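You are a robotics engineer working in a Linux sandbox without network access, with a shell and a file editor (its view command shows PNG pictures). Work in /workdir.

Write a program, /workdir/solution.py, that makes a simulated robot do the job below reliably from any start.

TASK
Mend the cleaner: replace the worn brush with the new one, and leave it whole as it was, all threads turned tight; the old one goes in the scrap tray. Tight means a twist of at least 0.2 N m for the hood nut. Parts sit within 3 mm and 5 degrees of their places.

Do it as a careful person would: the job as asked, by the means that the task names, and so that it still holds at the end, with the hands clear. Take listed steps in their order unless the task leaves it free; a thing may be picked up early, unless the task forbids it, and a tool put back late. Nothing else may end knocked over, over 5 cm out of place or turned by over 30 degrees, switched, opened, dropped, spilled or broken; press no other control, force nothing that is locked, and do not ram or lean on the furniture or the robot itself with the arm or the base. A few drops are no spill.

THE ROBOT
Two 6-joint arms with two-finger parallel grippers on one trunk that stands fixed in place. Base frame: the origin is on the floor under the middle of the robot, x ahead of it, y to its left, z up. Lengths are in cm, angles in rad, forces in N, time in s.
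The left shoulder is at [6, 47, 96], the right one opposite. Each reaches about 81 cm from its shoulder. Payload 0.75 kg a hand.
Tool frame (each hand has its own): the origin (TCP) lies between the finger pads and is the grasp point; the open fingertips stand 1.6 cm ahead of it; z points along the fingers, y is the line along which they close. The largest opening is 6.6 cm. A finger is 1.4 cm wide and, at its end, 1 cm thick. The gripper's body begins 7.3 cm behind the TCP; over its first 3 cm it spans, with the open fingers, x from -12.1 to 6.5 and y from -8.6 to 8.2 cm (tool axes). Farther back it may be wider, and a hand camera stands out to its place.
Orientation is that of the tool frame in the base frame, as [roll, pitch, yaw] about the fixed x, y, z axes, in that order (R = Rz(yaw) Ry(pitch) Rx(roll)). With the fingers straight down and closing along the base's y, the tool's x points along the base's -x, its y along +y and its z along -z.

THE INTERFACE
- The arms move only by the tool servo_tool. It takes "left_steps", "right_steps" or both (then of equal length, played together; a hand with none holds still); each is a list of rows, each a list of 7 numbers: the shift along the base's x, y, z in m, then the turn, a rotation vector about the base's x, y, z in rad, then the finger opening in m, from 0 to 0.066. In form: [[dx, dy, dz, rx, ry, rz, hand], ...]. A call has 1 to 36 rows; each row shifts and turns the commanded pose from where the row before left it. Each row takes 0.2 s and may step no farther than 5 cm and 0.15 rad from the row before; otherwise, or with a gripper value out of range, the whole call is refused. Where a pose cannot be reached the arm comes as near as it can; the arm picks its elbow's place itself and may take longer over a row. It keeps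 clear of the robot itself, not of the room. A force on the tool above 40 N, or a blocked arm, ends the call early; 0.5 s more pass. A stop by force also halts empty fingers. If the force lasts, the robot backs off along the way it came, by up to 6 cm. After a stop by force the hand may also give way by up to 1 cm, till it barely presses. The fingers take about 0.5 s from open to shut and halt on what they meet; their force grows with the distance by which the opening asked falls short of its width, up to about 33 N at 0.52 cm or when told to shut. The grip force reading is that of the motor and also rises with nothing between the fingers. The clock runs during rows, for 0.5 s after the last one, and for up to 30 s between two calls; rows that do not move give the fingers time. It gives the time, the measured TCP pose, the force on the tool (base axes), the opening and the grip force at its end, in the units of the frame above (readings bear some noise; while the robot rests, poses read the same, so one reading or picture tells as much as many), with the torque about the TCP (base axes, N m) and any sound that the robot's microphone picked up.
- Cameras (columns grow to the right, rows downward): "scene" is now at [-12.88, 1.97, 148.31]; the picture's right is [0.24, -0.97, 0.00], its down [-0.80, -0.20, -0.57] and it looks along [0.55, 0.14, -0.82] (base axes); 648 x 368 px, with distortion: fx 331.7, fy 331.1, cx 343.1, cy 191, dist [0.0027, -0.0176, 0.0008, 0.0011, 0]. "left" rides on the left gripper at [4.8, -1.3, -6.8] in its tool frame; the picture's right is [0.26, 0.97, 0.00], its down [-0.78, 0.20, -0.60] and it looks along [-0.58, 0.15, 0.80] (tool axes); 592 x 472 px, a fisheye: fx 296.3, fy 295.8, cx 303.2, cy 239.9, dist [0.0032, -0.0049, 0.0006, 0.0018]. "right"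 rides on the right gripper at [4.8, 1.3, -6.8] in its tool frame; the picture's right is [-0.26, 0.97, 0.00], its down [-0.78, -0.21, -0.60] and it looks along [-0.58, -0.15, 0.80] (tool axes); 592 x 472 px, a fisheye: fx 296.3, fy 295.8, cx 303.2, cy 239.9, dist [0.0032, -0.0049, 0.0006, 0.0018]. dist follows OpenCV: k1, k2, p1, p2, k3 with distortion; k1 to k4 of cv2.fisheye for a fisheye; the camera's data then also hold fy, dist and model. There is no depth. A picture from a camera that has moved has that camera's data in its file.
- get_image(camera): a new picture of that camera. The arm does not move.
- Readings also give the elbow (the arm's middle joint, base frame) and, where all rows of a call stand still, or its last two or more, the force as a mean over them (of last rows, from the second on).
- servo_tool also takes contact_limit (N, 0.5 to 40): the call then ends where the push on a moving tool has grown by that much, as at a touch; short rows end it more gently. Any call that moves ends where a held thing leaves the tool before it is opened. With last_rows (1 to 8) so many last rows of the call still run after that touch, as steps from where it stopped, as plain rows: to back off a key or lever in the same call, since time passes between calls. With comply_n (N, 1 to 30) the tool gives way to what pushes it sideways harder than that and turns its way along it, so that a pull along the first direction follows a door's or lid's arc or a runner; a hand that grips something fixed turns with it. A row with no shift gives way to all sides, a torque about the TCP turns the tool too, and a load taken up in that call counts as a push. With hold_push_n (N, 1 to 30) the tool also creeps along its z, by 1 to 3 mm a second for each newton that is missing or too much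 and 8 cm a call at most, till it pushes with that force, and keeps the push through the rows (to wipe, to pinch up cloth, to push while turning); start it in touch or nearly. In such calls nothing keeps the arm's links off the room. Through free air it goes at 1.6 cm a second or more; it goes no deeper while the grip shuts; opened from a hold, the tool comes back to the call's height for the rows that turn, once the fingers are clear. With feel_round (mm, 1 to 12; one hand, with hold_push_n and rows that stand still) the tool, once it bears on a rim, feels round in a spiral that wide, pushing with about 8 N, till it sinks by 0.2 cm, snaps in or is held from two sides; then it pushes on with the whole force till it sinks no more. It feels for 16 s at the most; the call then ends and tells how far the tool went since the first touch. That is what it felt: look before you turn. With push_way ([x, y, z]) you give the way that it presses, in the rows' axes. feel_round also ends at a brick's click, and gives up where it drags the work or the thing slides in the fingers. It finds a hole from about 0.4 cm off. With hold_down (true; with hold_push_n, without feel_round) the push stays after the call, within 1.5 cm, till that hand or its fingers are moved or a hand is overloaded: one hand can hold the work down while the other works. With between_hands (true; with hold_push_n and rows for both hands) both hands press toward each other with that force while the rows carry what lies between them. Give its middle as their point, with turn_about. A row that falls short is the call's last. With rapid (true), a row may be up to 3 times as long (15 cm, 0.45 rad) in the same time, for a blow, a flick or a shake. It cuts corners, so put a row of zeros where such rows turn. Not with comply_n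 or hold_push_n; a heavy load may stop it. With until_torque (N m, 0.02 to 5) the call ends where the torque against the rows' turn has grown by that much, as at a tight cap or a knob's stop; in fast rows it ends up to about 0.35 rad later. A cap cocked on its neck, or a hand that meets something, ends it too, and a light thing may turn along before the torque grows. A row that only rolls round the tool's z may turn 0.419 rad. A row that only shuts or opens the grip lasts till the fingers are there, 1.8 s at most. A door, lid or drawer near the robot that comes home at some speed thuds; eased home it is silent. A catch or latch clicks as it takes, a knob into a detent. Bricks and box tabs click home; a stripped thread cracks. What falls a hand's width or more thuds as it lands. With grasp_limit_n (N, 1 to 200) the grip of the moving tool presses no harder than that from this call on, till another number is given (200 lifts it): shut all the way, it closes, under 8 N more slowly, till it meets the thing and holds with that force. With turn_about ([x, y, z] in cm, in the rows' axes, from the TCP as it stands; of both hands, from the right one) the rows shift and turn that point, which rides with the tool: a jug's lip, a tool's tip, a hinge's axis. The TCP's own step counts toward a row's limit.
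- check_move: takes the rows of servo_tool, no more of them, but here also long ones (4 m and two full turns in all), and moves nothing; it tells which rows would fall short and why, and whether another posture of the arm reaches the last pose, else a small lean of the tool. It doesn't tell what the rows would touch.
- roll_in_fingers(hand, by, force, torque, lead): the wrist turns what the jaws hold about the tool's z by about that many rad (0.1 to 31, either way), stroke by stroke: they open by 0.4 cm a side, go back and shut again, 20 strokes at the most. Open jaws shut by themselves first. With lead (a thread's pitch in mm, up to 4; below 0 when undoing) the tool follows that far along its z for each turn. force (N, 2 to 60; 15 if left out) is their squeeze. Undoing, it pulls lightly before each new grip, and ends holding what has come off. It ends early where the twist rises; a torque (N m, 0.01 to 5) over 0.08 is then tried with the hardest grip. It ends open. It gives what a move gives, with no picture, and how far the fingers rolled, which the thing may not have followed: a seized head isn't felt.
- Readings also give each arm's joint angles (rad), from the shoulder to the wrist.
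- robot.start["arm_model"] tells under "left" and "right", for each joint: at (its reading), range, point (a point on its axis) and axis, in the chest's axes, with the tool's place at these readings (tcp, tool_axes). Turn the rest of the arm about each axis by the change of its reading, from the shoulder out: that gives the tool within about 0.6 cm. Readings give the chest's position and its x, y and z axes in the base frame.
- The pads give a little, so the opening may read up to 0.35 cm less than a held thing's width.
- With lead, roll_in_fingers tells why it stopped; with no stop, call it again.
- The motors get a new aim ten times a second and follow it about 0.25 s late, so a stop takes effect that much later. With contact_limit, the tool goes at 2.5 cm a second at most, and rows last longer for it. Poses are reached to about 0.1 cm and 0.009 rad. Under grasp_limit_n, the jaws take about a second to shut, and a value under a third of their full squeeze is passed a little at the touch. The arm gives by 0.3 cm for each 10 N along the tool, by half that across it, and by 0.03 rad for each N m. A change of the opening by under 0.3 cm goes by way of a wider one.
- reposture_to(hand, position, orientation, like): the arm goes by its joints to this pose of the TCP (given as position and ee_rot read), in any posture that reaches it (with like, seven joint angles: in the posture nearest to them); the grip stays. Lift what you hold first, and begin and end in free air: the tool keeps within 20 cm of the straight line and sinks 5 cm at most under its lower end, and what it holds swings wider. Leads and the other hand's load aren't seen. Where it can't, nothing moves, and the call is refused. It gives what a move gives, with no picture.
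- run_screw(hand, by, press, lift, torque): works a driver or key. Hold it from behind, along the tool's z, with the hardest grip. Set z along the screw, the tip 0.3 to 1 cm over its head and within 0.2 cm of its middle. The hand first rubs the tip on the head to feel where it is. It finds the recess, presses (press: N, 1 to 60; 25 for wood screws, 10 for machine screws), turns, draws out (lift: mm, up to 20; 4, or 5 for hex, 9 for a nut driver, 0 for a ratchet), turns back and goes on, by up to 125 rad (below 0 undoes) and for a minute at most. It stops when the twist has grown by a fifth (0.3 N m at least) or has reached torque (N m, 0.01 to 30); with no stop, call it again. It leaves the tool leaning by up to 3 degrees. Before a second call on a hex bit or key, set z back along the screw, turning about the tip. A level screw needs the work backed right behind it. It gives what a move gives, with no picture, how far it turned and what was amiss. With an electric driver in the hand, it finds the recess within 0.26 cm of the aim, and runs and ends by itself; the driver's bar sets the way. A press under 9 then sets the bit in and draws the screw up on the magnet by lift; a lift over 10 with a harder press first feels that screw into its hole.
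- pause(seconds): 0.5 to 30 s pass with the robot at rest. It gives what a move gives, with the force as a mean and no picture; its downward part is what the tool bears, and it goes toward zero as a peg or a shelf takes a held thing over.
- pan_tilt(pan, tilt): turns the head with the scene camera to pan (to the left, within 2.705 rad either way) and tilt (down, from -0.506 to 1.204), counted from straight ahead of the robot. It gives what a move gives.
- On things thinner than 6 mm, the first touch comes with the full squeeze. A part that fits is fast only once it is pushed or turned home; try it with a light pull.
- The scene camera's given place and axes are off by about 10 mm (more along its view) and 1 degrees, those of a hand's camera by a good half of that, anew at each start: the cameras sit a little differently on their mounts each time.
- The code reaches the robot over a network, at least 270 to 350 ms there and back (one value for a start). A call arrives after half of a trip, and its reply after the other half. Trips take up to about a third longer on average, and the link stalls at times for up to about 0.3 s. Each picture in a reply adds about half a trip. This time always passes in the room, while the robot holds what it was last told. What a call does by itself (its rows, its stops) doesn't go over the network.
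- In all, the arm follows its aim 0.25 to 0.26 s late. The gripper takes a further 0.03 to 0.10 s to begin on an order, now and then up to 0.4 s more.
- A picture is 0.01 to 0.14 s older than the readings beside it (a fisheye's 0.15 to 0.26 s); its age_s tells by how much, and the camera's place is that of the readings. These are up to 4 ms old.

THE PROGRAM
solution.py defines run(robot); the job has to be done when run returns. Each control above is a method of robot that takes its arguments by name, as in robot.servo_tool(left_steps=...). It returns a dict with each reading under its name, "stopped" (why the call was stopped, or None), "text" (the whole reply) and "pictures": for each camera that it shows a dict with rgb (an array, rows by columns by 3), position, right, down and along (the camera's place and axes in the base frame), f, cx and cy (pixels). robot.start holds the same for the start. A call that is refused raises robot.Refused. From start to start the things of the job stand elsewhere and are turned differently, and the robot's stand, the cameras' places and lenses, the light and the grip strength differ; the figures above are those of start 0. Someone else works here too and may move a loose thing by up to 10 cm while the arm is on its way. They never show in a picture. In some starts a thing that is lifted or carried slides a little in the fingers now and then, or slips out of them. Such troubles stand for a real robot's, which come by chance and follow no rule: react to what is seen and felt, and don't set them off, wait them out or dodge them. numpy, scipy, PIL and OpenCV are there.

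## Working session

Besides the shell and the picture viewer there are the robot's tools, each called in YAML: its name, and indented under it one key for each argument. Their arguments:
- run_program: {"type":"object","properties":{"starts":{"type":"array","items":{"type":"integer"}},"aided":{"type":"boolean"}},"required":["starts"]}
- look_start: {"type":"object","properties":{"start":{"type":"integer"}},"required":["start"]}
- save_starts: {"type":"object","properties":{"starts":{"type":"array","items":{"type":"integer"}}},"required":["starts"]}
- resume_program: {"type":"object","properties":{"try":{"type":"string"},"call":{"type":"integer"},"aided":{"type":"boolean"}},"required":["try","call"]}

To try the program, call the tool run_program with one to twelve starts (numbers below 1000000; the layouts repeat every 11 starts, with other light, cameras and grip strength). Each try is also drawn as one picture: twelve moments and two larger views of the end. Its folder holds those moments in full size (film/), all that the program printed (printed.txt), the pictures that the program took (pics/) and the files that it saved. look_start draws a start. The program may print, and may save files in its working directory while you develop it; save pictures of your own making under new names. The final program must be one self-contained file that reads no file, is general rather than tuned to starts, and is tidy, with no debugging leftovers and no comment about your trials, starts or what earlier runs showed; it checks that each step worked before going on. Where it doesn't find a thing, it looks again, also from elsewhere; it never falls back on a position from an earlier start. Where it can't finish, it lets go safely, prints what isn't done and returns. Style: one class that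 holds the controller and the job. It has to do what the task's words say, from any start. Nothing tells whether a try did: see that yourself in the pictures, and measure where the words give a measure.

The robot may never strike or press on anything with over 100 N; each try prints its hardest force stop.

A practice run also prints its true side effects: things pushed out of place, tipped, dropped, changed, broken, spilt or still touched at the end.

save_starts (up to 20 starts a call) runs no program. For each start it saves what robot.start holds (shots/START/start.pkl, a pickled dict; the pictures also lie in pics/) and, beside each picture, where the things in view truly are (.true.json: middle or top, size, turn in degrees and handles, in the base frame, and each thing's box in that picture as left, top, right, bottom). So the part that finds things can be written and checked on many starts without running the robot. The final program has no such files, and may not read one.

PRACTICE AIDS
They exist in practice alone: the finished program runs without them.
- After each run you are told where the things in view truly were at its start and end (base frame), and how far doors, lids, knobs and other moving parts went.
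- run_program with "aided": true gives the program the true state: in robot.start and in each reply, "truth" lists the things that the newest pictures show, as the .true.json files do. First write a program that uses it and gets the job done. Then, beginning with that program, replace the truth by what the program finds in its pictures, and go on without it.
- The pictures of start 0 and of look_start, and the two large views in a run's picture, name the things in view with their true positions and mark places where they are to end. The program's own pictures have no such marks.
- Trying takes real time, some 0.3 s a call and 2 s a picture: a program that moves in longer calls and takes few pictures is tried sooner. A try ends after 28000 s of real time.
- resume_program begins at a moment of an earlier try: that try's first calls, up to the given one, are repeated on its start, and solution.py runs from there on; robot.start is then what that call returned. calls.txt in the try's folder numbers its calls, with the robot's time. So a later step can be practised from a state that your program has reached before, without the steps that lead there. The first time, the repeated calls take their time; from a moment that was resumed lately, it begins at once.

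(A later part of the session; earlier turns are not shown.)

```bash
cd /workdir; sed -n 451,880p dev/body.py
```

```text
            inner, outer = self.seen_at(picture, image, points - steps), self.seen_at(picture, image, points + steps)
            contrast = inner - outer if image.ndim == 2 else np.minimum(norm(inner - outer, axis=-1) / 0.3, 1)
            weights = (steps @ np.c_[attitude[:3, 1], np.cross(attitude[:3, 1], UP)]) ** 2
            weights /= weights.sum(0) + 1e-9
            scores = np.mean(np.nan_to_num(contrast) @ weights / np.maximum(np.isfinite(contrast) @ weights, 0.6), 1)
            if scores.max() > 0.35:
                found.append((scores.max(), frame(spots[scores >= scores.max() - 0.01].mean(0)) @ attitude))
        poses = []
        for _, pose in sorted(found, key=lambda hit: -hit[0]):
            if len(poses) < 4 and all(norm(pose[:3, 3] - other[:3, 3]) > 2 for other in poses):
                poses.append(pose)
        return poses

    def fit(self, picture, camera_spread, things, first_reach, prior=None):
        """Fits the camera's pose and those of the things to their edges, sought within first_reach pixels.

        Returns the camera's spread and the match: the share of the edges found, for the direction in which it is least.
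        """
        priors = [picture["pose"] if prior is None else prior] + [thing.prior for thing in things]
        firmness = block_diag(*map(inv, [camera_spread] + [thing.spread for thing in things]))
        for reach in [*np.geomspace(first_reach, 2, 3 + int(first_reach / 3)).round(), 2]:
            poses = [picture["pose"]] + [thing.pose for thing in things]
            normal, pull = firmness.copy(), firmness @ np.concatenate([*map(between, poses, priors)])
            screens, eye = self.screens(picture), picture["pose"][:3, 3]
            shown, found = 2.0 * np.eye(2), np.eye(2)
            for index, thing in enumerate(things, 1):
                pose = self.world_pose(thing, picture)
                points, tangents, outward = self.visible_edges(picture, thing, pose, screens)
                if not len(points):
                    continue
                view = inv(picture["pose"]) @ pose
                offset, weight, scale = match_edges(
                    picture, apply(view, points), tangents @ view[:3, :3].T, outward @ view[:3, :3].T, reach)
                push = outward @ thing.pose[:3, :3].T
                hits = push[(weight > 0.25) & (np.abs(offset) < 1.3), :2]
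                shown, found = shown + push[:, :2].T @ push[:, :2], found + hits.T @ hits
                rows = np.zeros((len(points), len(pull)))
                rows[:, 6 * index:6 * index + 6] = np.c_[push, np.cross(points @ thing.pose[:3, :3].T, push)]
                if thing is not self.held:
                    rows[:, :6] = -np.c_[push, np.cross(apply(pose, points) - eye, push)]
                rows *= scale[:, None]
                weight = weight / (1 + (offset / max(0.6, reach / 3)) ** 2) / max(1.0, reach / 3) ** 2
                normal += rows.T @ (rows * weight[:, None])
                pull += rows.T @ (weight * offset)
            covariance = inv(normal)
            twists = (covariance @ pull).reshape(-1, 6)
            picture["pose"] = moved(picture["pose"], twists[0])
            for thing, twist in zip(things, twists[1:]):
                thing.pose = moved(thing.pose, twist)
        return covariance[:6, :6], eigh(found, shown)[0][0]

    def fit_cleaner(self, picture, camera_spread, first_reach, prior=None, shifts=((0, 0, 0),)):
        """Fits the camera to the cleaner and the parts on it, from the best of some shifted starts."""
        marks = [thing for thing in self.things if thing.place in ("fixed", "cleaner")]
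        start, fits = picture["pose"], []
        for shift in shifts:
            picture["pose"] = frame(shift) @ start
            for thing in marks:
                thing.pose = thing.prior
            after, match = self.fit(picture, camera_spread, marks, first_reach, prior)
            fits.append((match, after, picture["pose"], [thing.pose for thing in marks]))
            if match > CLOSE_MATCH:
                break
        picture["match"], after, picture["pose"], poses = max(fits, key=lambda fit: fit[0])
        for thing, pose in zip(marks, poses):
            thing.pose = pose
        return after

    @staticmethod
    def visible_edges(picture, thing, pose, screens):
        """Points, tangents and outward directions, in the thing's axes, of those of its edges that the picture shows."""
        eye = picture["pose"][:3, 3]
        parts = [outline(piece, apply(inv(pose), eye)) for piece in thing.pieces]
        points, tangents, outward, seen, _ = map(np.concatenate, zip(*parts))
        owners = np.repeat([id(piece) for piece in thing.pieces], [len(part[0]) for part in parts])
        world = apply(pose, points)
        seen &= in_picture(picture, project(picture, apply(inv(picture["pose"]), world)))
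        if thing.kind in ("base", "hood"):
            seen &= points[:, 2] > 0.6
        for owner, piece, place, margin in screens:
            check = seen & ((owner is not thing) | (owners != id(piece)))
            if owner and owner is not thing and owner.place == "hand":
                margin = HELD_MARGIN
            seen[check] = ~screened(piece, apply(inv(place), eye), apply(inv(place), world[check]), margin)
        return points[seen], tangents[seen], outward[seen]

    def calibrate_camera(self):
        """Finds how the camera sits on the hand from the outlines of the fingers at several openings."""
        views, fits = [], []
        for opening in (5.0, 3.5, 2.0, OPEN):
            self.set_fingers(opening)
            edges = []
            for side, (index, (start, end, outward, count)) in product((-1, 1), enumerate(FINGER_EDGES)):
                if side > 0 or index == 2 or opening > (6.0, 3.4)[index]:
                    points = np.linspace(start, end, count) + [0, opening / 2, 0]
                    edges.append(np.c_[points, np.tile([*unit(points[1] - points[0]), *outward], (count, 1))]
                                 * np.tile([1, side, 1], 3))
            views.append((self.take_picture(), *np.split(np.vstack(edges), 3, axis=1)))
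        for shift in sorted(grid(0, (2, 2, 2), 1), key=norm):
            fits.append(self.fit_mount(views, frame(shift) @ self.mount))
            if fits[-1][0] > CLOSE_MATCH:
                break
        match, mount = max(fits, key=lambda fit: fit[0])
        if match < GOOD_MATCH:
            raise RuntimeError("the fingers weren't made out in the hand's camera")
        self.mount = mount

    def fit_mount(self, views, mount):
        """Fits the camera's pose on the hand to the fingers' edges. Returns the share of them found, and the pose."""
        prior = inv(spread(0.8, 0.8, 0.8, 0.02, 0.02, 0.02))
        for reach in (35, 25, 15, 8, 5, 3, 2, 2):
            normal, pull, found = prior.copy(), prior @ between(mount, self.mount), []
            for picture, points, tangents, outward in views:
                rays, turn = points - mount[:3, 3], mount[:3, :3]
                across = unit(np.cross(tangents, rays))
                across *= np.sign(np.sum(across * outward, 1))[:, None]
                offset, weight, scale = match_edges(picture, rays @ turn, tangents @ turn, across @ turn, reach, True)
                found.append((weight > 0.25) & (np.abs(offset) < 1))
                rows = -np.c_[across, np.cross(rays, across)] * scale[:, None]
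                weight = weight / (1 + (offset / max(0.5, reach / 3)) ** 2) / max(0.7, reach / 3) ** 2
                normal += rows.T @ (rows * weight[:, None])
                pull += rows.T @ (weight * offset)
            mount = moved(mount, np.linalg.solve(normal, pull))
        return np.concatenate(found).mean(), mount

    def look(self, reach=7, picture=None):
        """Measures the cleaner and the held part in a new picture, and corrects the arm's model by it.

        The model is a Kalman filter over the joints' offsets, the robot's stand and the hand's seat on the wrist.
        """
        picture = picture or self.take_picture()
        self.doubt[:6, :6] += spread(*(0.0005 + 0.004 * np.abs(self.joints - self.last_seen_from)))
        self.last_seen_from = self.joints
        hand, jacobian = self.kinematics(self.joints, self.mount[:3, 3])
        expected, axes = hand @ self.mount, hand[:3, :3].T
        effects = np.c_[jacobian, np.eye(6)[:, :3], np.r_[np.cross(UP, expected[:3, 3]), UP],
                        np.c_[axes, 0 * axes].T, np.c_[np.cross(axes, expected[:3, 3] - hand[:3, 3]), axes].T]
        before = effects @ self.doubt @ effects.T + spread(*[0.03] * 3, *[0.0012] * 3)
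        after = self.fit_cleaner(picture, before, reach, expected)
        if picture["match"] < FAIR_MATCH:
            picture["pose"] = expected
            after = self.fit_cleaner(picture, before, 2 * reach)
        if picture["match"] < FAIR_MATCH:
            picture["pose"] = expected
        else:
            gain = self.doubt @ effects.T @ inv(before)
            change = gain @ between(expected, picture["pose"])
            self.doubt -= gain @ (before - after) @ gain.T
            self.offsets += change[:6]
            self.stand = upright(*change[6:10]) @ self.stand
            self.flange = self.flange @ frame(change[10:13], change[13:])
        if self.held:
            self.measure_held(picture)
        return picture

    def measure_held(self, picture):
        """Fits the held part's pose in the fingers, also where it has slid."""
        thing, start, fits = self.held, self.held.pose, []
        for along, deeper in product((0, -0.5, 0.5), (0, 0.4, 0.8)):
            thing.pose = frame((along, 0, deeper)) @ start
            fits.append((self.fit(picture, PLAY["fixed"], [thing], 10)[1], thing.pose))
            if fits[-1][0] > GOOD_MATCH:
                break
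        thing.match, pose = max(fits, key=lambda fit: fit[0])
        thing.pose = pose if thing.match > FAIR_MATCH else start

    # ---- Finding

    def find_cleaner(self):
        """Finds the cleaner from the head, then closely from the hand. Failing that, tries from other places."""
        pan, tilt = self.robot.start["head pan, tilt"]
        for turn in (0.0, 0.15, -0.15, 0.5, -0.5, 0.9, -0.9):
            if turn:
                self.stand_by("left")
                self.robot.pan_tilt(pan=pan + turn, tilt=tilt)
            if self.sight_cleaner_from_head() and self.sight_cleaner_from_hand(np.clip(4 * turn, -1, 1)):
                return
        raise RuntimeError("the cleaner wasn't found")

    def sight_cleaner_from_head(self):
        """Tries the largest red patches for the guard, and sets the cleaner's axes by the one whose edges fit."""
        self.reset_model(np.eye(4))
        picture = self.take_picture("scene")
        given = picture["pose"]
        red = self.colours(picture, *self.things)["red"]
        _, _, stats, middles = cv2.connectedComponentsWithStats((red > 0.5).astype(np.uint8))
        for u, v in middles[1:][np.argsort(-stats[1:, cv2.CC_STAT_AREA])[:4]]:
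            picture["pose"] = given
            ray = np.array([(u - picture["cx"]) / picture["f"], (v - picture["cy"]) / picture["fy"], 1])
            centres = apply(given, np.arange(60, 130, 3)[:, None] * ray)[:, None] + grid(-0.4 * UP, (0.8, 0.8, 0), 0.4)
            poses = self.search(picture, red, self.guard, centres.reshape(-1, 3),
                                [upright(yaw=yaw) for yaw in np.arange(0, np.pi, 0.1)])
            if not poses:
                continue
            pose = poses[0] @ upright(yaw=np.pi if apply(inv(poses[0]), self.pivots[1])[1] < 0 else 0)
            picture["pose"] = self.guard.home @ inv(pose) @ given
            self.fit_cleaner(picture, spread(20, 20, 20, 1e-4, 1e-4, 0.2), 6, shifts=np.outer((0, -1.5, 1.5), (1, 0, 0)))
            if picture["match"] > FAIR_MATCH:
                self.reset_model(picture["pose"] @ inv(given))
                self.map_bench(picture)
                return True
        return False

    def sight_cleaner_from_hand(self, turn):
        """Corrects the cleaner's axes by the guard, then calibrates the arm's model on several views of the cleaner."""
        self.swing(upright(-5, 3, CLEANER_TOP + 10, turn) @ DOWN)
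        picture = self.take_picture()
        centres = grid(self.guard.home[:3, 3], (7, 7, 0), 0.5)[:, None] + grid(0, (0, 0, 6), 1)
        poses = self.search(picture, self.colours(picture, *self.things)["red"], self.guard, centres.reshape(-1, 3),
                            [upright(yaw=yaw) for yaw in np.linspace(-0.24, 0.24, 9)])
        if not poses:
            return False
        picture["pose"] = self.guard.home @ inv(poses[0]) @ picture["pose"]
        ray = unit(self.guard.home[:3, 3] - picture["pose"][:3, 3])
        shifts = [depth * ray + (x, 0, 0) for depth, x in product((1.5, 0, 3, -1.5), sorted(np.linspace(-3, 3, 11), key=abs))]
        self.fit_cleaner(picture, spread(3, 3, 3, 0.06, 0.06, 0.06), 14, shifts=shifts)
        if picture["match"] < GOOD_MATCH:
            return False
        seen = picture["pose"] @ inv(self.mount)
        self.stand = frame(seen[:3, 3] - self.hand[:3, 3]) @ self.stand
        shifts = self.kinematics(self.joints)[1][:3]
        self.doubt[:6, :6] = inv(inv(self.doubt[:6, :6]) + shifts.T @ shifts / TIP_ERROR ** 2)
        self.look(picture=picture)
        for x, y, z, yaw in ((-3, -1, 6, 1.2), (3, -1, 5, 2.2), (-3, 4, 4, -0.8)):
            self.swing(upright(x, y, CLEANER_TOP + z, yaw) @ DOWN)
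            picture = self.look(reach=10)
            if picture["match"] < GOOD_MATCH:
                self.glide(frame(UP * 5) @ self.hand)
                return False
        return True

    def scene_view(self):
        """A picture from the head with the arm out of the way. The head's pose is fitted to the cleaner anew."""
        self.travel(ASIDE)
        picture = self.take_picture("scene")
        self.fit_cleaner(picture, spread(1.2, 1.2, 1.2, 0.015, 0.015, 0.015), 3, self.stand @ self.given_pose(picture))
        if picture["match"] > FAIR_MATCH:
            self.head = picture["pose"] @ inv(self.given_pose(picture))
        picture["pose"] = self.head @ self.given_pose(picture)
        return picture

    def map_bench(self, picture):
        """Notes where a picture from the head shows the bench bare. Returns where it shows something unknown."""
        bare = self.seen_at(picture, self.colours(picture)["bench"], BENCH)
        self.free = np.where(np.isnan(bare), self.free, bare > 0.5)
        return np.isfinite(bare) & ~self.free

    def try_at(self, thing, place, pose, picture):
        """Supposes a thing at a pose, fits it to a picture from there and tells the match."""
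        self.note(thing, place, pose)
        match = self.fit(picture, PLAY["fixed"], [thing], 7 if picture["model"] == "fisheye" else 3)[1]
        sunk = min(gap_between(placed(piece, thing.pose), self.base.pieces[0]) for piece in thing.pieces) < -0.7
        return 0.0 if sunk else match

    def guesses(self, thing, picture, far):
        """Places and poses at which a picture may show a loose thing, the plainest first."""
        place, known = thing.place, thing.pose
        colour = self.colours(picture, thing)[thing.colour]
        if place in LOOSE:
            yield place, known
            for pose in self.search(picture, colour, thing, grid(known[:3, 3], (2.4, 2.4, 0), 0.3),
                                    fanned(thing, frame(-known[:3, 3]) @ known, 0.4))[:1]:
                yield place, pose
        if not far:
            return
        bench, base = grid(0, (32, 24, 0), 0.4), corners_of(self.base).max(0)
        bench = bench[np.any(np.abs(bench[:, :2]) > base[:2] + [-1.5, 0.8], 1) & ~self.foreign[KDTree(BENCH).query(bench)[1]]]
        hits = self.search(picture, colour, thing, bench, fanned(thing, upright(yaw=yaw_of(known)), QUARTER))
        for pose in hits[:None if thing.fallen else 2]:
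            yield "bench", pose
        if not thing.fallen:
            return
        regions = [(colour, hit, (2.4, 2.4, 0)) for hit in hits]
        if picture["model"] == "fisheye":
            yield "astray", thing.home
            under = [other for other in self.things if other.place in ("fixed", "cleaner") and not other.round]
            colours = self.colours(picture, thing, *under)["any"]
            regions += [(colours, frame(thing.seat * UP), (8, 4, 0))] if thing.round else [
                (colours, frame(height * UP), (3, 4, 0)) for height in (thing.seat, thing.entry)]
        for (image, middle, reach), tilt in product(regions, thing.tilts):
            attitudes = fanned(thing, upright(yaw=yaw_of(middle)) @ resting(thing, tilt), QUARTER if thing.round else 0.3)
            for pose in self.search(picture, image, thing, grid(middle[:3, 3], reach, 0.3), attitudes)[:1 + 2 * thing.round]:
                yield "astray", pose

    def spot(self, thing, picture, far=True):
        """Seeks a loose thing in a picture, in doubt where it was last. Tells whether it is seen."""
        place, known, fits = thing.place, thing.pose, []
        for guess in self.guesses(thing, picture, far):
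            match = self.try_at(thing, *guess, picture)
            nearby = place in LOOSE and norm(between(known, thing.pose) * [1, 1, 1, 3, 3, 0]) < 2
            fits.append((match + nearby * (GOOD_MATCH - FAIR_MATCH), match, thing.place, thing.pose))
            if match > (CLOSE_MATCH if thing.fallen else SURE_MATCH):
                break
        merit, thing.match, *found = max(fits, key=lambda fit: fit[0], default=(0, 0))
        self.note(thing, *(found if merit > GOOD_MATCH else (place, known)))
        return merit > GOOD_MATCH

    def find(self, thing):
        """Makes sure of a loose thing's place from right over it. Where it isn't there, looks from elsewhere."""
        if thing.place and self.sight(thing):
            return
        for lookout in ["here", "head", *LOOKOUTS]:
            if lookout in LOOKOUTS:
                self.travel(self.rolled(upright(*lookout[:2], CLEANER_TOP + 8) @ DOWN, lookout[2]))
            picture = self.scene_view() if lookout == "head" else self.look()
            for other in self.things:
                if other.place in LOOSE and other is not thing:
                    self.spot(other, picture, far=False)
            if self.spot(thing, picture) and self.sight(thing):
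                return
        raise RuntimeError(f"the {thing.kind} wasn't found")

    def sight(self, thing):
        """Goes over a loose thing and looks at it, until it is seen where it was thought to be."""
        for _ in range(3):
            before = thing.pose
            self.travel(self.at_safe_height(frame(top_of(thing) + 7 * UP) @ DOWN))
            if not self.spot(thing, self.look()) or (thing.fallen and thing.match < GOOD_MATCH):
                break
            if norm(between(before, thing.pose)[:3]) < 2:
                return True
        self.note(thing, None, thing.pose)
        return False

    # ---- Planning

    def obstacles(self, ignore=None):
        """The pieces of all things but one, where they stand."""
        return [placed(piece, thing.pose) for thing in self.things for piece in thing.pieces
                if thing.place not in (None, "hand") and thing is not ignore]

    def room(self, hand, opening, obstacles):
        """The least distance from the hand to some pieces; 0 where it would touch the bench."""
        own = [placed(piece, hand) for piece in HAND + self.fingers(FINGER_BULK, opening)]
        if min(piece["corners"][:, 2].min() for piece in own) < 0.3:
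            return 0.0
        return min(gap_between(piece, other) for piece, other in product(own, obstacles))

    def can_take(self, pose):
        """Whether the arm reaches a pose and the safe one above it, with some of the wrist's roll to spare."""
        postures = (self.solve(self.within_reach(goal), self.joints) for goal in (pose, self.at_safe_height(pose)))
        return all(joints is not None and abs(joints[5]) < ROLL_SPAN + 0.2 for joints in postures)

    def plainest(self, poses, thing, opening, axis=UP):
        """Of some poses of the hand at a thing, the one most along an axis that is in reach and clear of all else.

        None if there is no such pose.
        """
        def awkwardness(pose):
            return (5 * norm(between(pose, self.within_reach(pose))[3:]) + np.arccos(np.clip(-pose[:3, 2] @ axis, -1, 1))
                    + 0.05 * norm(between(DOWN, pose)[3:]))

        cramped, obstacles = [], self.obstacles(thing)
        for pose in sorted((pose for pose in poses if -pose[2, 2] > np.cos(MAX_LEAN)), key=awkwardness):
            room = self.room(self.within_reach(pose), opening, obstacles)
            if room > 0.1 and self.can_take(pose):
                if room > 0.55:
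                    return pose
                cramped.append((room, pose))
        return max(cramped, key=lambda option: option[0], default=(0, None))[1]

    @staticmethod
    def grip_pose(thing, yaw=0.0, lean=0.0):
        """The hand's pose in a thing's axes when it holds it."""
        height = np.interp(abs(lean), np.arange(len(thing.grips)) * np.pi / 4, thing.grips)
        aside = 0.05 if thing.kind == "nut" and abs(lean) < 0.2 else 0.35
        return upright(z=height, yaw=yaw) @ DOWN @ frame(turn=(0, lean, 0)) @ frame((-aside, 0, 0.4 - FINGERTIP))

    @staticmethod
    def turns(thing):
        """The turns about its z that leave a thing's shape as it is."""
        return np.arange(24) * np.pi / 12 if thing.round else (0, np.pi)

    def choose_grip(self, thing, pose):
        """The hand's pose in the axes of a thing at a pose, or None. Takes a tipped part so that it can be set up.

        Where the hood stands close to something, it is taken higher up, with the hand tipped away from that.
        """
        steps = (len(thing.grips) - 1) * 8
        grips = [pose @ self.grip_pose(thing, yaw, lean / 10)
                 for yaw, lean in product(self.turns(thing), range(-steps, steps + 1))]
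        hand = self.plainest(grips, thing, thing.width + 1.6, UP if thing is self.worn_brush else pose[:3, 2])
        if hand is None and thing is self.hood:
            hand = self.plainest([grip @ frame(-0.8 * UP, (roll, 0, 0)) for grip in grips for roll in (0, -0.15, 0.15)],
                                 thing, OPEN, pose[:3, 2])
        return None if hand is None else inv(pose) @ hand

    def choose_turn(self, places, tilts=((0, 0),)):
        """A pose for the held part at one of some places, turned as suits the hand, and as upright as the grip allows.

        A part that has to lie is laid with its top towards the arm, from where it can be taken to be set up.
        """
        thing = self.held
        for tilt, spots in zip(tilts, tee(places, len(tilts))):
            for place in spots:
                poses = [place @ upright(yaw=yaw) @ resting(thing, tilt) for yaw in self.turns(thing)]
                hands = [self.hand_for(pose) for pose in poses if abs(pose[2, 2]) > 0.5 or pose[1, 2] > 0.3]
                hand = self.plainest(hands, thing, thing.width + 1.6)
                if hand is not None:
                    return hand @ thing.pose
        raise RuntimeError(f"the hand has no room to put the {thing.kind} down")

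    def parking_places(self, thing, wanted=None):
        """Bare places, well off a wanted thing, where the hand can put a part down and take it up again.

        Roomy ones come first, near the cleaner and back from the bench's edge; those kept for other parts come last.
        """
        def cost(spot):
            (x, y, _), yaw, (penalty, *_) = spot
            return penalty + np.hypot(x, y - 9) - 6 * yaw + 3 * max(0, 2 - y) + 3 * max(0, y + 6 - edge)

        def boxes(pieces, extra=0.0):
            return [(piece["corners"][:, :2].min(0) - extra, piece["corners"][:, :2].max(0) + extra) for piece in pieces]

        size, covered, edge = corners_of(thing).max(0)[:2], BENCH[~self.free, :2], BENCH[self.free, 1].max(initial=0)
        standing = self.obstacles(thing)
        planned = [placed(other.pieces[0], other.parking) for other in self.things
                   if other.parking is not None and other is not thing]
        apart = boxes([placed(wanted.pieces[0], wanted.pose)] if wanted and wanted.place else [], 4.0)
        taken = {False: np.array(apart + boxes(standing)), True: np.array(apart + boxes(standing + planned))}
        for centre, yaw, (_, margin, gap, lean, spare_plans) in sorted(
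                product(BENCH[self.free], (0,) if thing.round else (0, -QUARTER), PARKING_GRADES), key=cost):
            half, (low, high) = (size[::-1] if yaw else size) + margin, taken[spare_plans].swapaxes(0, 1)
            if (np.all((low < centre[:2] + half) & (high > centre[:2] - half), 1).any()
                    or np.all(np.abs(covered - centre[:2]) < np.maximum(half, half - margin + 2), 1).sum() > 2):
                continue
            pose = upright(*centre, yaw)
            hand = self.within_reach(pose @ self.grip_pose(thing))
            if -hand[2, 2] > np.cos(lean) and self.room(hand, thing.width + 1.6, standing + planned * spare_plans) > gap:
                yield pose
```

```bash
cd /workdir; sed -n 881,1310p dev/body.py
```

```text
    def drag_shifts(self, thing, level):
        """Shifts over the bare bench that take a loose thing to where, lying level, it can be gripped; short ones first.

        The hood would tip over unless it is pushed along its length.
        """
        obstacles = self.obstacles(thing)
        turns = (0, 6) if thing is self.hood else (3, -3, 2, 4, -2, -4, 0, 6, 1, 5, -1, -5)
        for distance, turn in product(range(2, 17, 2), turns):
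            way = upright(yaw=yaw_of(level) + turn * np.pi / 6)[:3, 0]
            path = [placed(thing.pieces[0], frame(step * way) @ thing.pose) for step in range(1, distance + 2)]
            if (min(gap_between(piece, other) for piece, other in product(path, obstacles)) > -0.2
                    and not self.foreign[KDTree(BENCH).query(path[-1]["corners"])[1]].any()):
                end = frame(distance * way) @ level
                grip = self.choose_grip(thing, end)
                if grip is not None and self.room(self.within_reach(end @ grip), thing.width + 1.6, obstacles) > 0.55:
                    yield distance * way

    def plan_drag(self, thing, level):
        """The fingers' opening, the pose from which they set to a thing, and their shifts: to press and to draw.

        They reach behind it or, where there is no room, press on its top.
        """
        def touches(point, way):
            return [upright(*point, np.arctan2(way[1], way[0]) + yaw) @ DOWN @ frame(turn=(0, lean, 0))
                    @ frame((-0.4, 0, -FINGERTIP)) for yaw, lean in product((0, np.pi), (0, -0.3, 0.3, -0.6, 0.6))]

        top, shifts = top_of(thing), list(islice(self.drag_shifts(thing, level), 8))
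        corners, sides = apply(thing.pose, corners_of(thing)) - top, np.r_[level[:3, :2].T, -level[:3, :2].T]
        for shift, gap in product(shifts, (1.5, 2.3, 3.1)):
            way = unit(shift) if thing.round else sides[np.argmax(sides @ shift)]
            opening = 0.4 * np.ptp(corners @ np.cross(UP, way))
            touch = self.plainest(touches(np.r_[top[:2], 0.2] + ((corners @ way).min() - gap) * way, way), None, opening)
            if touch is not None:
                end = self.within_reach(frame(gap * way + shift) @ touch)
                if self.room(end, opening, self.obstacles(thing)) > 0.1:
                    return opening, touch, (gap - 0.8) * way, shift + 0.7 * unit(shift)
        opening, height = 0.4 * np.ptp(corners_of(thing)[:, 0]), apply(level, corners_of(thing))[:, 2].max()
        touch = self.plainest(touches(top, level[:3, 1]), thing, opening)
        if not shifts or touch is None or height > 3.1:
            raise RuntimeError(f"the hand has no room at the {thing.kind}")
        return opening, touch, UP * (height - top[2] - 1.3), shifts[0] + 0.7 * unit(shifts[0])

    # ---- Handling

    def hand_for(self, pose):
        return pose @ inv(self.held.pose)

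    def close_on(self, thing, force):
        """Shuts the fingers on a thing and tells how it sits between them."""
        self.set_fingers(0, force)
        if not self.is_holding(thing):
            raise RuntimeError(f"the fingers missed the {thing.kind}")
        pose = inv(self.hand) @ thing.pose
        if thing.round:
            pose = pose @ upright(yaw=np.arctan2(-pose[1, 0], pose[1, 1]))
        return moved(pose, [0, -pose[1, 3], 0, *np.cross(pose[:3, 1], [0, np.sign(pose[1, 1]), 0])])

    def let_go(self, thing, place, pose):
        """Eases the push, opens the fingers and notes where the part now is."""
        self.send([self.joints] * 2)
        self.set_fingers(thing.width + 1.6)
        self.note(thing, place, pose)

    def pick(self, thing):
        """Takes up a part from the cleaner or from where it lies."""
        for _ in range(TRIES):
            self.set_fingers(thing.width + 1.6)
            if thing.place != "cleaner":
                self.find(thing)
            grip = self.choose_grip(thing, thing.pose)
            if grip is not None:
                break
            self.make_room(thing)
        else:
            raise RuntimeError(f"the hand has no room at the {thing.kind}")
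        depth = top_of(thing)[2] - apply(thing.pose @ grip, FINGERTIP * UP)[2]
        self.travel(frame(UP * (depth + 1.2)) @ thing.pose @ grip)
        picture = self.look()
        if thing.place in LOOSE:
            self.confirm(thing, picture)
        self.settle(frame(UP * (depth + 0.6)) @ thing.pose @ grip, 0.25, 0.4)
        self.settle(thing.pose @ grip, 0.15, 0.2)
        self.note(thing, "hand", self.close_on(thing, GENTLE_GRIP))
        self.rise()
        self.look()

    def make_room(self, thing):
        """Moves a parked part that keeps the hand from a thing. Failing that, draws the thing into the open."""
        for other in (*self.nuts, self.bridge, self.guard, self.new_brush, self.hood):
            if other.place == "bench" and other is not thing and self.choose_grip(other, other.pose) is not None:
                other.place = None
                helps = self.choose_grip(thing, thing.pose) is not None and list(islice(self.parking_places(other, thing), 1))
                other.place = "bench"
                if helps:
                    self.pick(other)
                    self.park(other, thing)
                    return
        self.drag(thing)

    def drag(self, thing):
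        """Draws a loose thing out of a cramped or far place, or off what it leans on, with the fingertips."""
        top = top_of(thing)
        if thing.place not in LOOSE or thing.pose[2, 3] > 3:
            raise RuntimeError(f"the hand has no room at the {thing.kind}")
        level = thing.pose if thing.round else upright(*top[:2], 0, yaw_of(thing.pose))
        opening, touch, press, shift = self.plan_drag(thing, level)
        over = UP * (top[2] - apply(touch, FINGERTIP * UP)[2])
        self.set_fingers(opening)
        self.travel(frame(over + 2 * UP) @ touch)
        self.confirm(thing, self.look())
        self.settle(frame(over + 0.8 * UP) @ touch, 0.2, 0.4)
        for goal in (np.zeros(3), press, press + shift, shift + over + 2 * UP):
            self.glide(frame(goal) @ touch, pace=0.5, free=False)
        self.note(thing, "astray", frame(shift) @ level)
        thing.fallen = True

    def confirm(self, thing, picture):
        """Makes sure that a loose thing is still where it was last seen."""
        before = thing.pose
        if not self.spot(thing, picture) or norm(between(before, thing.pose) * [1, 1, 1, 3, 3, 0]) > 1:
            raise RuntimeError(f"the {thing.kind} has moved")

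    def put_down(self, places, support=None):
        """Puts the held part down at one of some places on the bench or on a support."""
        thing = self.held
        pose = self.choose_turn(places, thing.tilts[:None if thing.round else 1])
        self.travel(frame(UP * 3.5) @ self.hand_for(pose))
        picture = self.look()
        if support:
            self.confirm(support, picture)
        self.glide(frame(UP * -0.4) @ self.hand_for(pose), pace=0.6, free=False)
        self.let_go(thing, "bench", frame(between(pose, self.world_pose(thing))[:3] * [1, 1, 0]) @ pose)
        self.rise()

    def park(self, thing, wanted=None):
        """Stands the held part where the bench is bare now. A tipped one may have to be laid down and taken anew."""
        for _ in range(TRIES):
            picture = self.take_picture("scene")
            for other in (self.tray, self.new_brush):
                if other.place == "bench":
                    self.spot(other, picture)
            self.map_bench(picture)
            self.put_down(islice(self.parking_places(thing, wanted), 0, 200, 5))
            thing.parking, thing.fallen = None, thing.pose[2, 2] < 0.9
            self.spot(thing, self.look())
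            if thing.pose[2, 2] > 0.9:
                return
            self.pick(thing)
        raise RuntimeError(f"the {thing.kind} couldn't be stood up")

    def straighten_grip(self, lean):
        """Parks the held part and takes it anew if the hand leans on it by more than an angle."""
        thing = self.held
        if -thing.pose[2, 2] < np.cos(lean):
            self.park(thing)
            self.pick(thing)

    def scrap(self, thing):
        """Puts the held part in the tray, and looks that it is there."""
        self.find(self.tray)
        self.put_down([self.tray.pose @ frame(0.4 * UP)], self.tray)
        picture = self.look()
        for loose in (self.tray, thing):
            self.spot(loose, picture)
        if np.abs(apply(inv(self.tray.pose), top_of(thing))[:2]).max() > 3.5:
            raise RuntimeError(f"the {thing.kind} isn't in the tray")

    def misfit(self, pose):
        """How far the held part's holes are from where a pose would have them: aside and in height."""
        thing = self.held
        holes = [(x, 0, STUD_TOP - thing.entry if thing.kind == "hood" else 0) for x in ((0,) if thing.round else (-STUD_X, STUD_X))]
        errors = apply(self.world_pose(thing), holes) - apply(pose, holes)
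        return norm(errors[:, :2], axis=1).max(), errors[:, 2].mean()

    def align(self, pose, aside, height):
        """Brings the held part to a pose, by looking and correcting."""
        for _ in range(8):
            self.look()
            errors = self.misfit(pose)
            if errors[0] < aside and abs(errors[1]) < height:
                return
            self.glide(self.hand_for(pose))

    def lower_to(self, pose):
        """Moves the held part straight down to a pose, as far as it goes, and tells how much is left."""
        self.glide(self.hand_for(pose), pace=0.5, free=False)
        return self.misfit(pose)[1]

    def fit_on(self, thing):
        """Slides the held part down its pins to its seat."""
        self.straighten_grip(0.6)
        home = self.choose_turn([thing.home]) if thing.round else thing.home

        def at(height):
            return frame(UP * (height - thing.seat)) @ home

        self.travel(self.at_safe_height(self.hand_for(home)))
        self.set_fingers(0, FIRM_GRIP)
        if thing.kind == "hood":
            self.align(at(STUD_TOP + 1), 0.25, 0.6)
            self.glide(self.hand_for(at(thing.entry + 1.2)), pace=1.0, free=False)
        for _ in range(2 * TRIES):
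            self.align(at(thing.entry + 0.5), 0.07, 0.25)
            if self.lower_to(at(thing.entry - 0.9)) < 0.6:
                break
            self.glide(self.hand_for(at(thing.entry + 0.5)), free=False)
        else:
            raise RuntimeError(f"the {thing.kind} didn't go on its pins")
        self.lower_to(at(thing.seat - 0.5))
        self.look()
        if self.misfit(home)[1] > 0.3:
            raise RuntimeError(f"the {thing.kind} didn't go down to its seat")
        self.let_go(thing, "cleaner", thing.home)
        self.rise()

    # ---- Nuts

    def rolled(self, pose, angle):
        """The pose, turned about the tool's z until the wrist's roll is at an angle."""
        reached = self.within_reach(pose)
        return self.kinematics(np.r_[self.joints_for(reached)[:5], angle])[0]

    def grip_nut(self, nut, angle):
        """Takes hold of a nut on its stud with the wrist's roll at an angle."""
        grip = nut.home @ self.grip_pose(nut)
        if self.opening != nut.width + 1.6:
            self.set_fingers(nut.width + 1.6)
        self.travel(self.at_safe_height(self.rolled(grip, angle)))
        self.look()
        self.settle(self.rolled(grip, angle), 0.14, 0.25)
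        return self.close_on(nut, FIRM_GRIP)

    def comes_off(self, nut, grip):
        """Pulls lightly on the gripped nut. One that follows is then in the hand."""
        start, jacobian = self.kinematics(self.joints)
        pull = PULL * GIVE * jacobian[2]
        self.send(self.joints + np.outer([0, 0.3, 0.7, 1, 1], pull) + np.sign(pull) * self.drive[2])
        if self.hand[2, 3] - start[2, 3] > 0.45 and self.is_holding(nut):
            self.note(nut, "hand", grip)
        return nut is self.held

    @staticmethod
    def advance(nut, angle):
        """Notes that a nut has gone along its thread by a turn of some angle."""
        nut.home = upright(nut.home[0, 3], 0, np.clip(nut.home[2, 3] + PITCH * angle / (2 * np.pi), nut.seat, nut.seat + THREAD))

    def unscrew(self, nut):
        for _ in range(STROKES):
            grip = self.grip_nut(nut, -ROLL_SPAN)
            if not self.roll(ROLL_SPAN):
                raise RuntimeError(self.reading["stopped"])
            self.advance(nut, 2 * ROLL_SPAN)
            if nut.home[2, 3] > nut.seat + THREAD - PITCH and self.comes_off(nut, grip):
                self.rise()
                self.look()
                return
            self.let_go(nut, "cleaner", nut.home)
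        raise RuntimeError("a nut didn't come off")

    def start_thread(self, nut):
        """Sets the held nut on its stud and turns it until a light pull no longer lifts it."""
        self.straighten_grip(0.15)
        self.advance(nut, np.inf)
        for _ in range(TRIES):
            top = nut.home @ upright(yaw=yaw_of(self.rolled(nut.home @ self.grip_pose(nut), ROLL_SPAN) @ nut.pose))
            self.travel(self.at_safe_height(self.hand_for(top)))
            self.set_fingers(0, FIRM_GRIP)
            self.align(frame(UP * 0.65) @ top, 0.07, 0.25)
            self.lower_to(frame(UP * -0.8) @ top)
            grip = nut.pose
            self.note(nut, "cleaner", nut.home)
            self.roll(-ROLL_SPAN, 0.25)
            if not self.comes_off(nut, grip):
                self.advance(nut, -2 * ROLL_SPAN)
                self.let_go(nut, "cleaner", nut.home)
                return
        raise RuntimeError("a nut didn't take its thread")

    def twist(self):
        """The torque (N m) with which the wrist turns the held nut down."""
        return -np.dot(self.reading["left_moment"], self.forward(self.joints)[0][:3, 2])

    def turn_tight(self):
        """Turns the gripped nut on in small steps for as long as it resists. Tells whether it has come tight."""
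        twists = [0.0] * 6
        for step in range(12):
            if self.command[5] < -ROLL_SPAN - 0.3 or (step > 3 and max(twists[-3:]) < SEATED_TORQUE):
                return False
            self.roll(self.command[5] - 0.04)
            twists.append(self.twist())
            if np.mean(twists[-2:]) > FULL_TORQUE:
                return True
        return np.mean(twists[-6:]) > TIGHT_TORQUE

    def tighten(self, nut):
        """Runs a nut down its thread, stroke by stroke. Tells whether it has come tight, and not short of its seat."""
        for _ in range(STROKES):
            self.grip_nut(nut, ROLL_SPAN)
            tight, stride = False, 0.2 if nut.home[2, 3] < nut.seat + 1.2 * PITCH else 2 * np.pi
            while not tight and self.command[5] > -ROLL_SPAN + 0.01:
                free = self.roll(max(self.command[5] - stride, -ROLL_SPAN), 0.2, until_torque=JAM_TORQUE)
                if not self.is_holding(nut):
                    raise RuntimeError("the fingers slid off a nut")
                tight = (not free or self.twist() > SEATED_TORQUE) and self.turn_tight()
            seated = tight and nut.home[2, 3] < nut.seat + 3 * PITCH
            self.advance(nut, -np.inf if seated else -2 * ROLL_SPAN)
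            self.let_go(nut, "cleaner", nut.home)
            if tight:
                self.rise()
                return seated
        return False

    def screw_on(self, nut):
        """Starts a nut and tightens it. One that jams or only spins is taken off and started again."""
        self.bring(nut, self.start_thread)
        if not self.persist(self.tighten, nut):
            raise RuntimeError("a nut didn't come tight on its seat")

    # ---- The job

    def persist(self, step, *arguments):
        """Does a step; after a mishap, begins it again."""
        for attempt in range(TRIES):
            try:
                if attempt:
                    self.recover()
                return step(*arguments)
            except (RuntimeError, self.robot.Refused) as mishap:
                if attempt == TRIES - 1:
                    raise RuntimeError(mishap) from mishap
                self.mishap(mishap)

    def mishap(self, mishap):
        print(f"Trying again: {mishap}.")

    def recover(self):
        """Frees the hand after a mishap, and takes it up with what it still holds."""
        if self.held and not self.is_holding():
            self.note(self.held, None, self.world_pose(self.held))
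        if not self.held:
            self.send([self.joints] * 2)
            self.set_fingers(self.opening or self.reading["left_finger_gap"] + 1.6)
        self.rise()

    def bring(self, thing, action):
        """Takes a part, unless it is in the hand, and does something with it."""
        if self.held and self.held is not thing:
            self.park(self.held, thing)
        if thing.kind == "nut" and thing.place == "cleaner":
            self.unscrew(thing)
        elif thing is not self.held:
            self.pick(thing)
        action(thing)

    def prepare(self):
        """Finds the cleaner, the tray and the new brush, and plans where the parts can wait."""
        for side in ("right", "left"):
            self.stand_by(side)
        self.calibrate_camera()
        self.find_cleaner()
        picture = self.scene_view()
        for thing in (self.tray, self.new_brush):
            if not self.spot(thing, picture):
                self.find(thing)
        self.foreign = self.map_bench(picture)
        for thing in (self.hood, self.guard, self.bridge, *self.nuts):
            thing.parking = next(self.parking_places(thing), None)

    def tell_worn_brush(self):
        """Finds the one of the two uncovered brushes that has lost its golden colour."""
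        for x, y, yaw in ((0, 6, -1.6), (0, -1, 1.6), (3, 4, -0.8)):
            self.travel(upright(x, y, CLEANER_TOP + 5, yaw) @ DOWN)
            picture = self.look()
            gold = self.colours(picture, self.base, *self.brushes)["gold"]
            ring = rim(1.1, 2.97, 0, 1, 36)[:, :3]
            shares = [np.nanmean([0, *self.seen_at(picture, gold, apply(brush.home, ring))]) for brush in self.brushes]
            if max(shares) > 0.4 and min(shares) < 0.5 * max(shares):
                self.worn_brush = self.brushes[np.argmin(shares)]
                vars(self.worn_brush).update(PARTS["worn brush"], kind="worn brush")
                self.new_brush.home = self.worn_brush.home
                return
        raise RuntimeError("the worn brush couldn't be told from the good one")

    def inspect(self):
        """Looks over the finished cleaner, from the head and, in doubt, from the hand."""
        if self.scene_view()["match"] < GOOD_MATCH:
            self.travel(upright(-3, -1, CLEANER_TOP + 6, 1.2) @ DOWN)
            if self.look()["match"] < GOOD_MATCH:
                raise RuntimeError("the cleaner doesn't look whole")

    def withdraw(self):
        """Puts down what the hand still holds, and takes the arm away."""
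        if self.held:
            self.park(self.held)
        self.stand_by("left")

    def steps(self):
        covers = (self.guard, self.hood, self.bridge)
        return [("find the cleaner, the new brush and the tray", self.prepare),
                *((f"take off the {part.kind}", self.bring, part, self.park) for part in (*self.nuts, *covers)),
                ("tell the worn brush from the good one", self.tell_worn_brush),
                ("put the worn brush in the tray", lambda: self.bring(self.worn_brush, self.scrap)),
                *((f"fit the {part.kind}", self.bring, part, self.fit_on) for part in (self.new_brush, *covers[::-1])),
                *(("screw a nut on tight", self.screw_on, nut) for nut in self.nuts),
                ("check the cleaner", self.inspect)]

    def mend(self):
        """Does the job. Where a step fails for good, leaves things safe and tells what isn't done."""
        steps = self.steps()
        try:
            while steps:
                self.persist(*steps[0][1:])
                steps.pop(0)
            print("The cleaner is mended.")
        except RuntimeError as mishap:
            print(f"Stopped: {mishap}. Not done: {'; '.join(step[0] for step in steps)}.")
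        try:
            self.persist(self.recover)
            self.persist(self.withdraw)
        except RuntimeError as mishap:
            print(f"The hand isn't clear: {mishap}.")


def run(robot):
    Mender(robot).mend()
```

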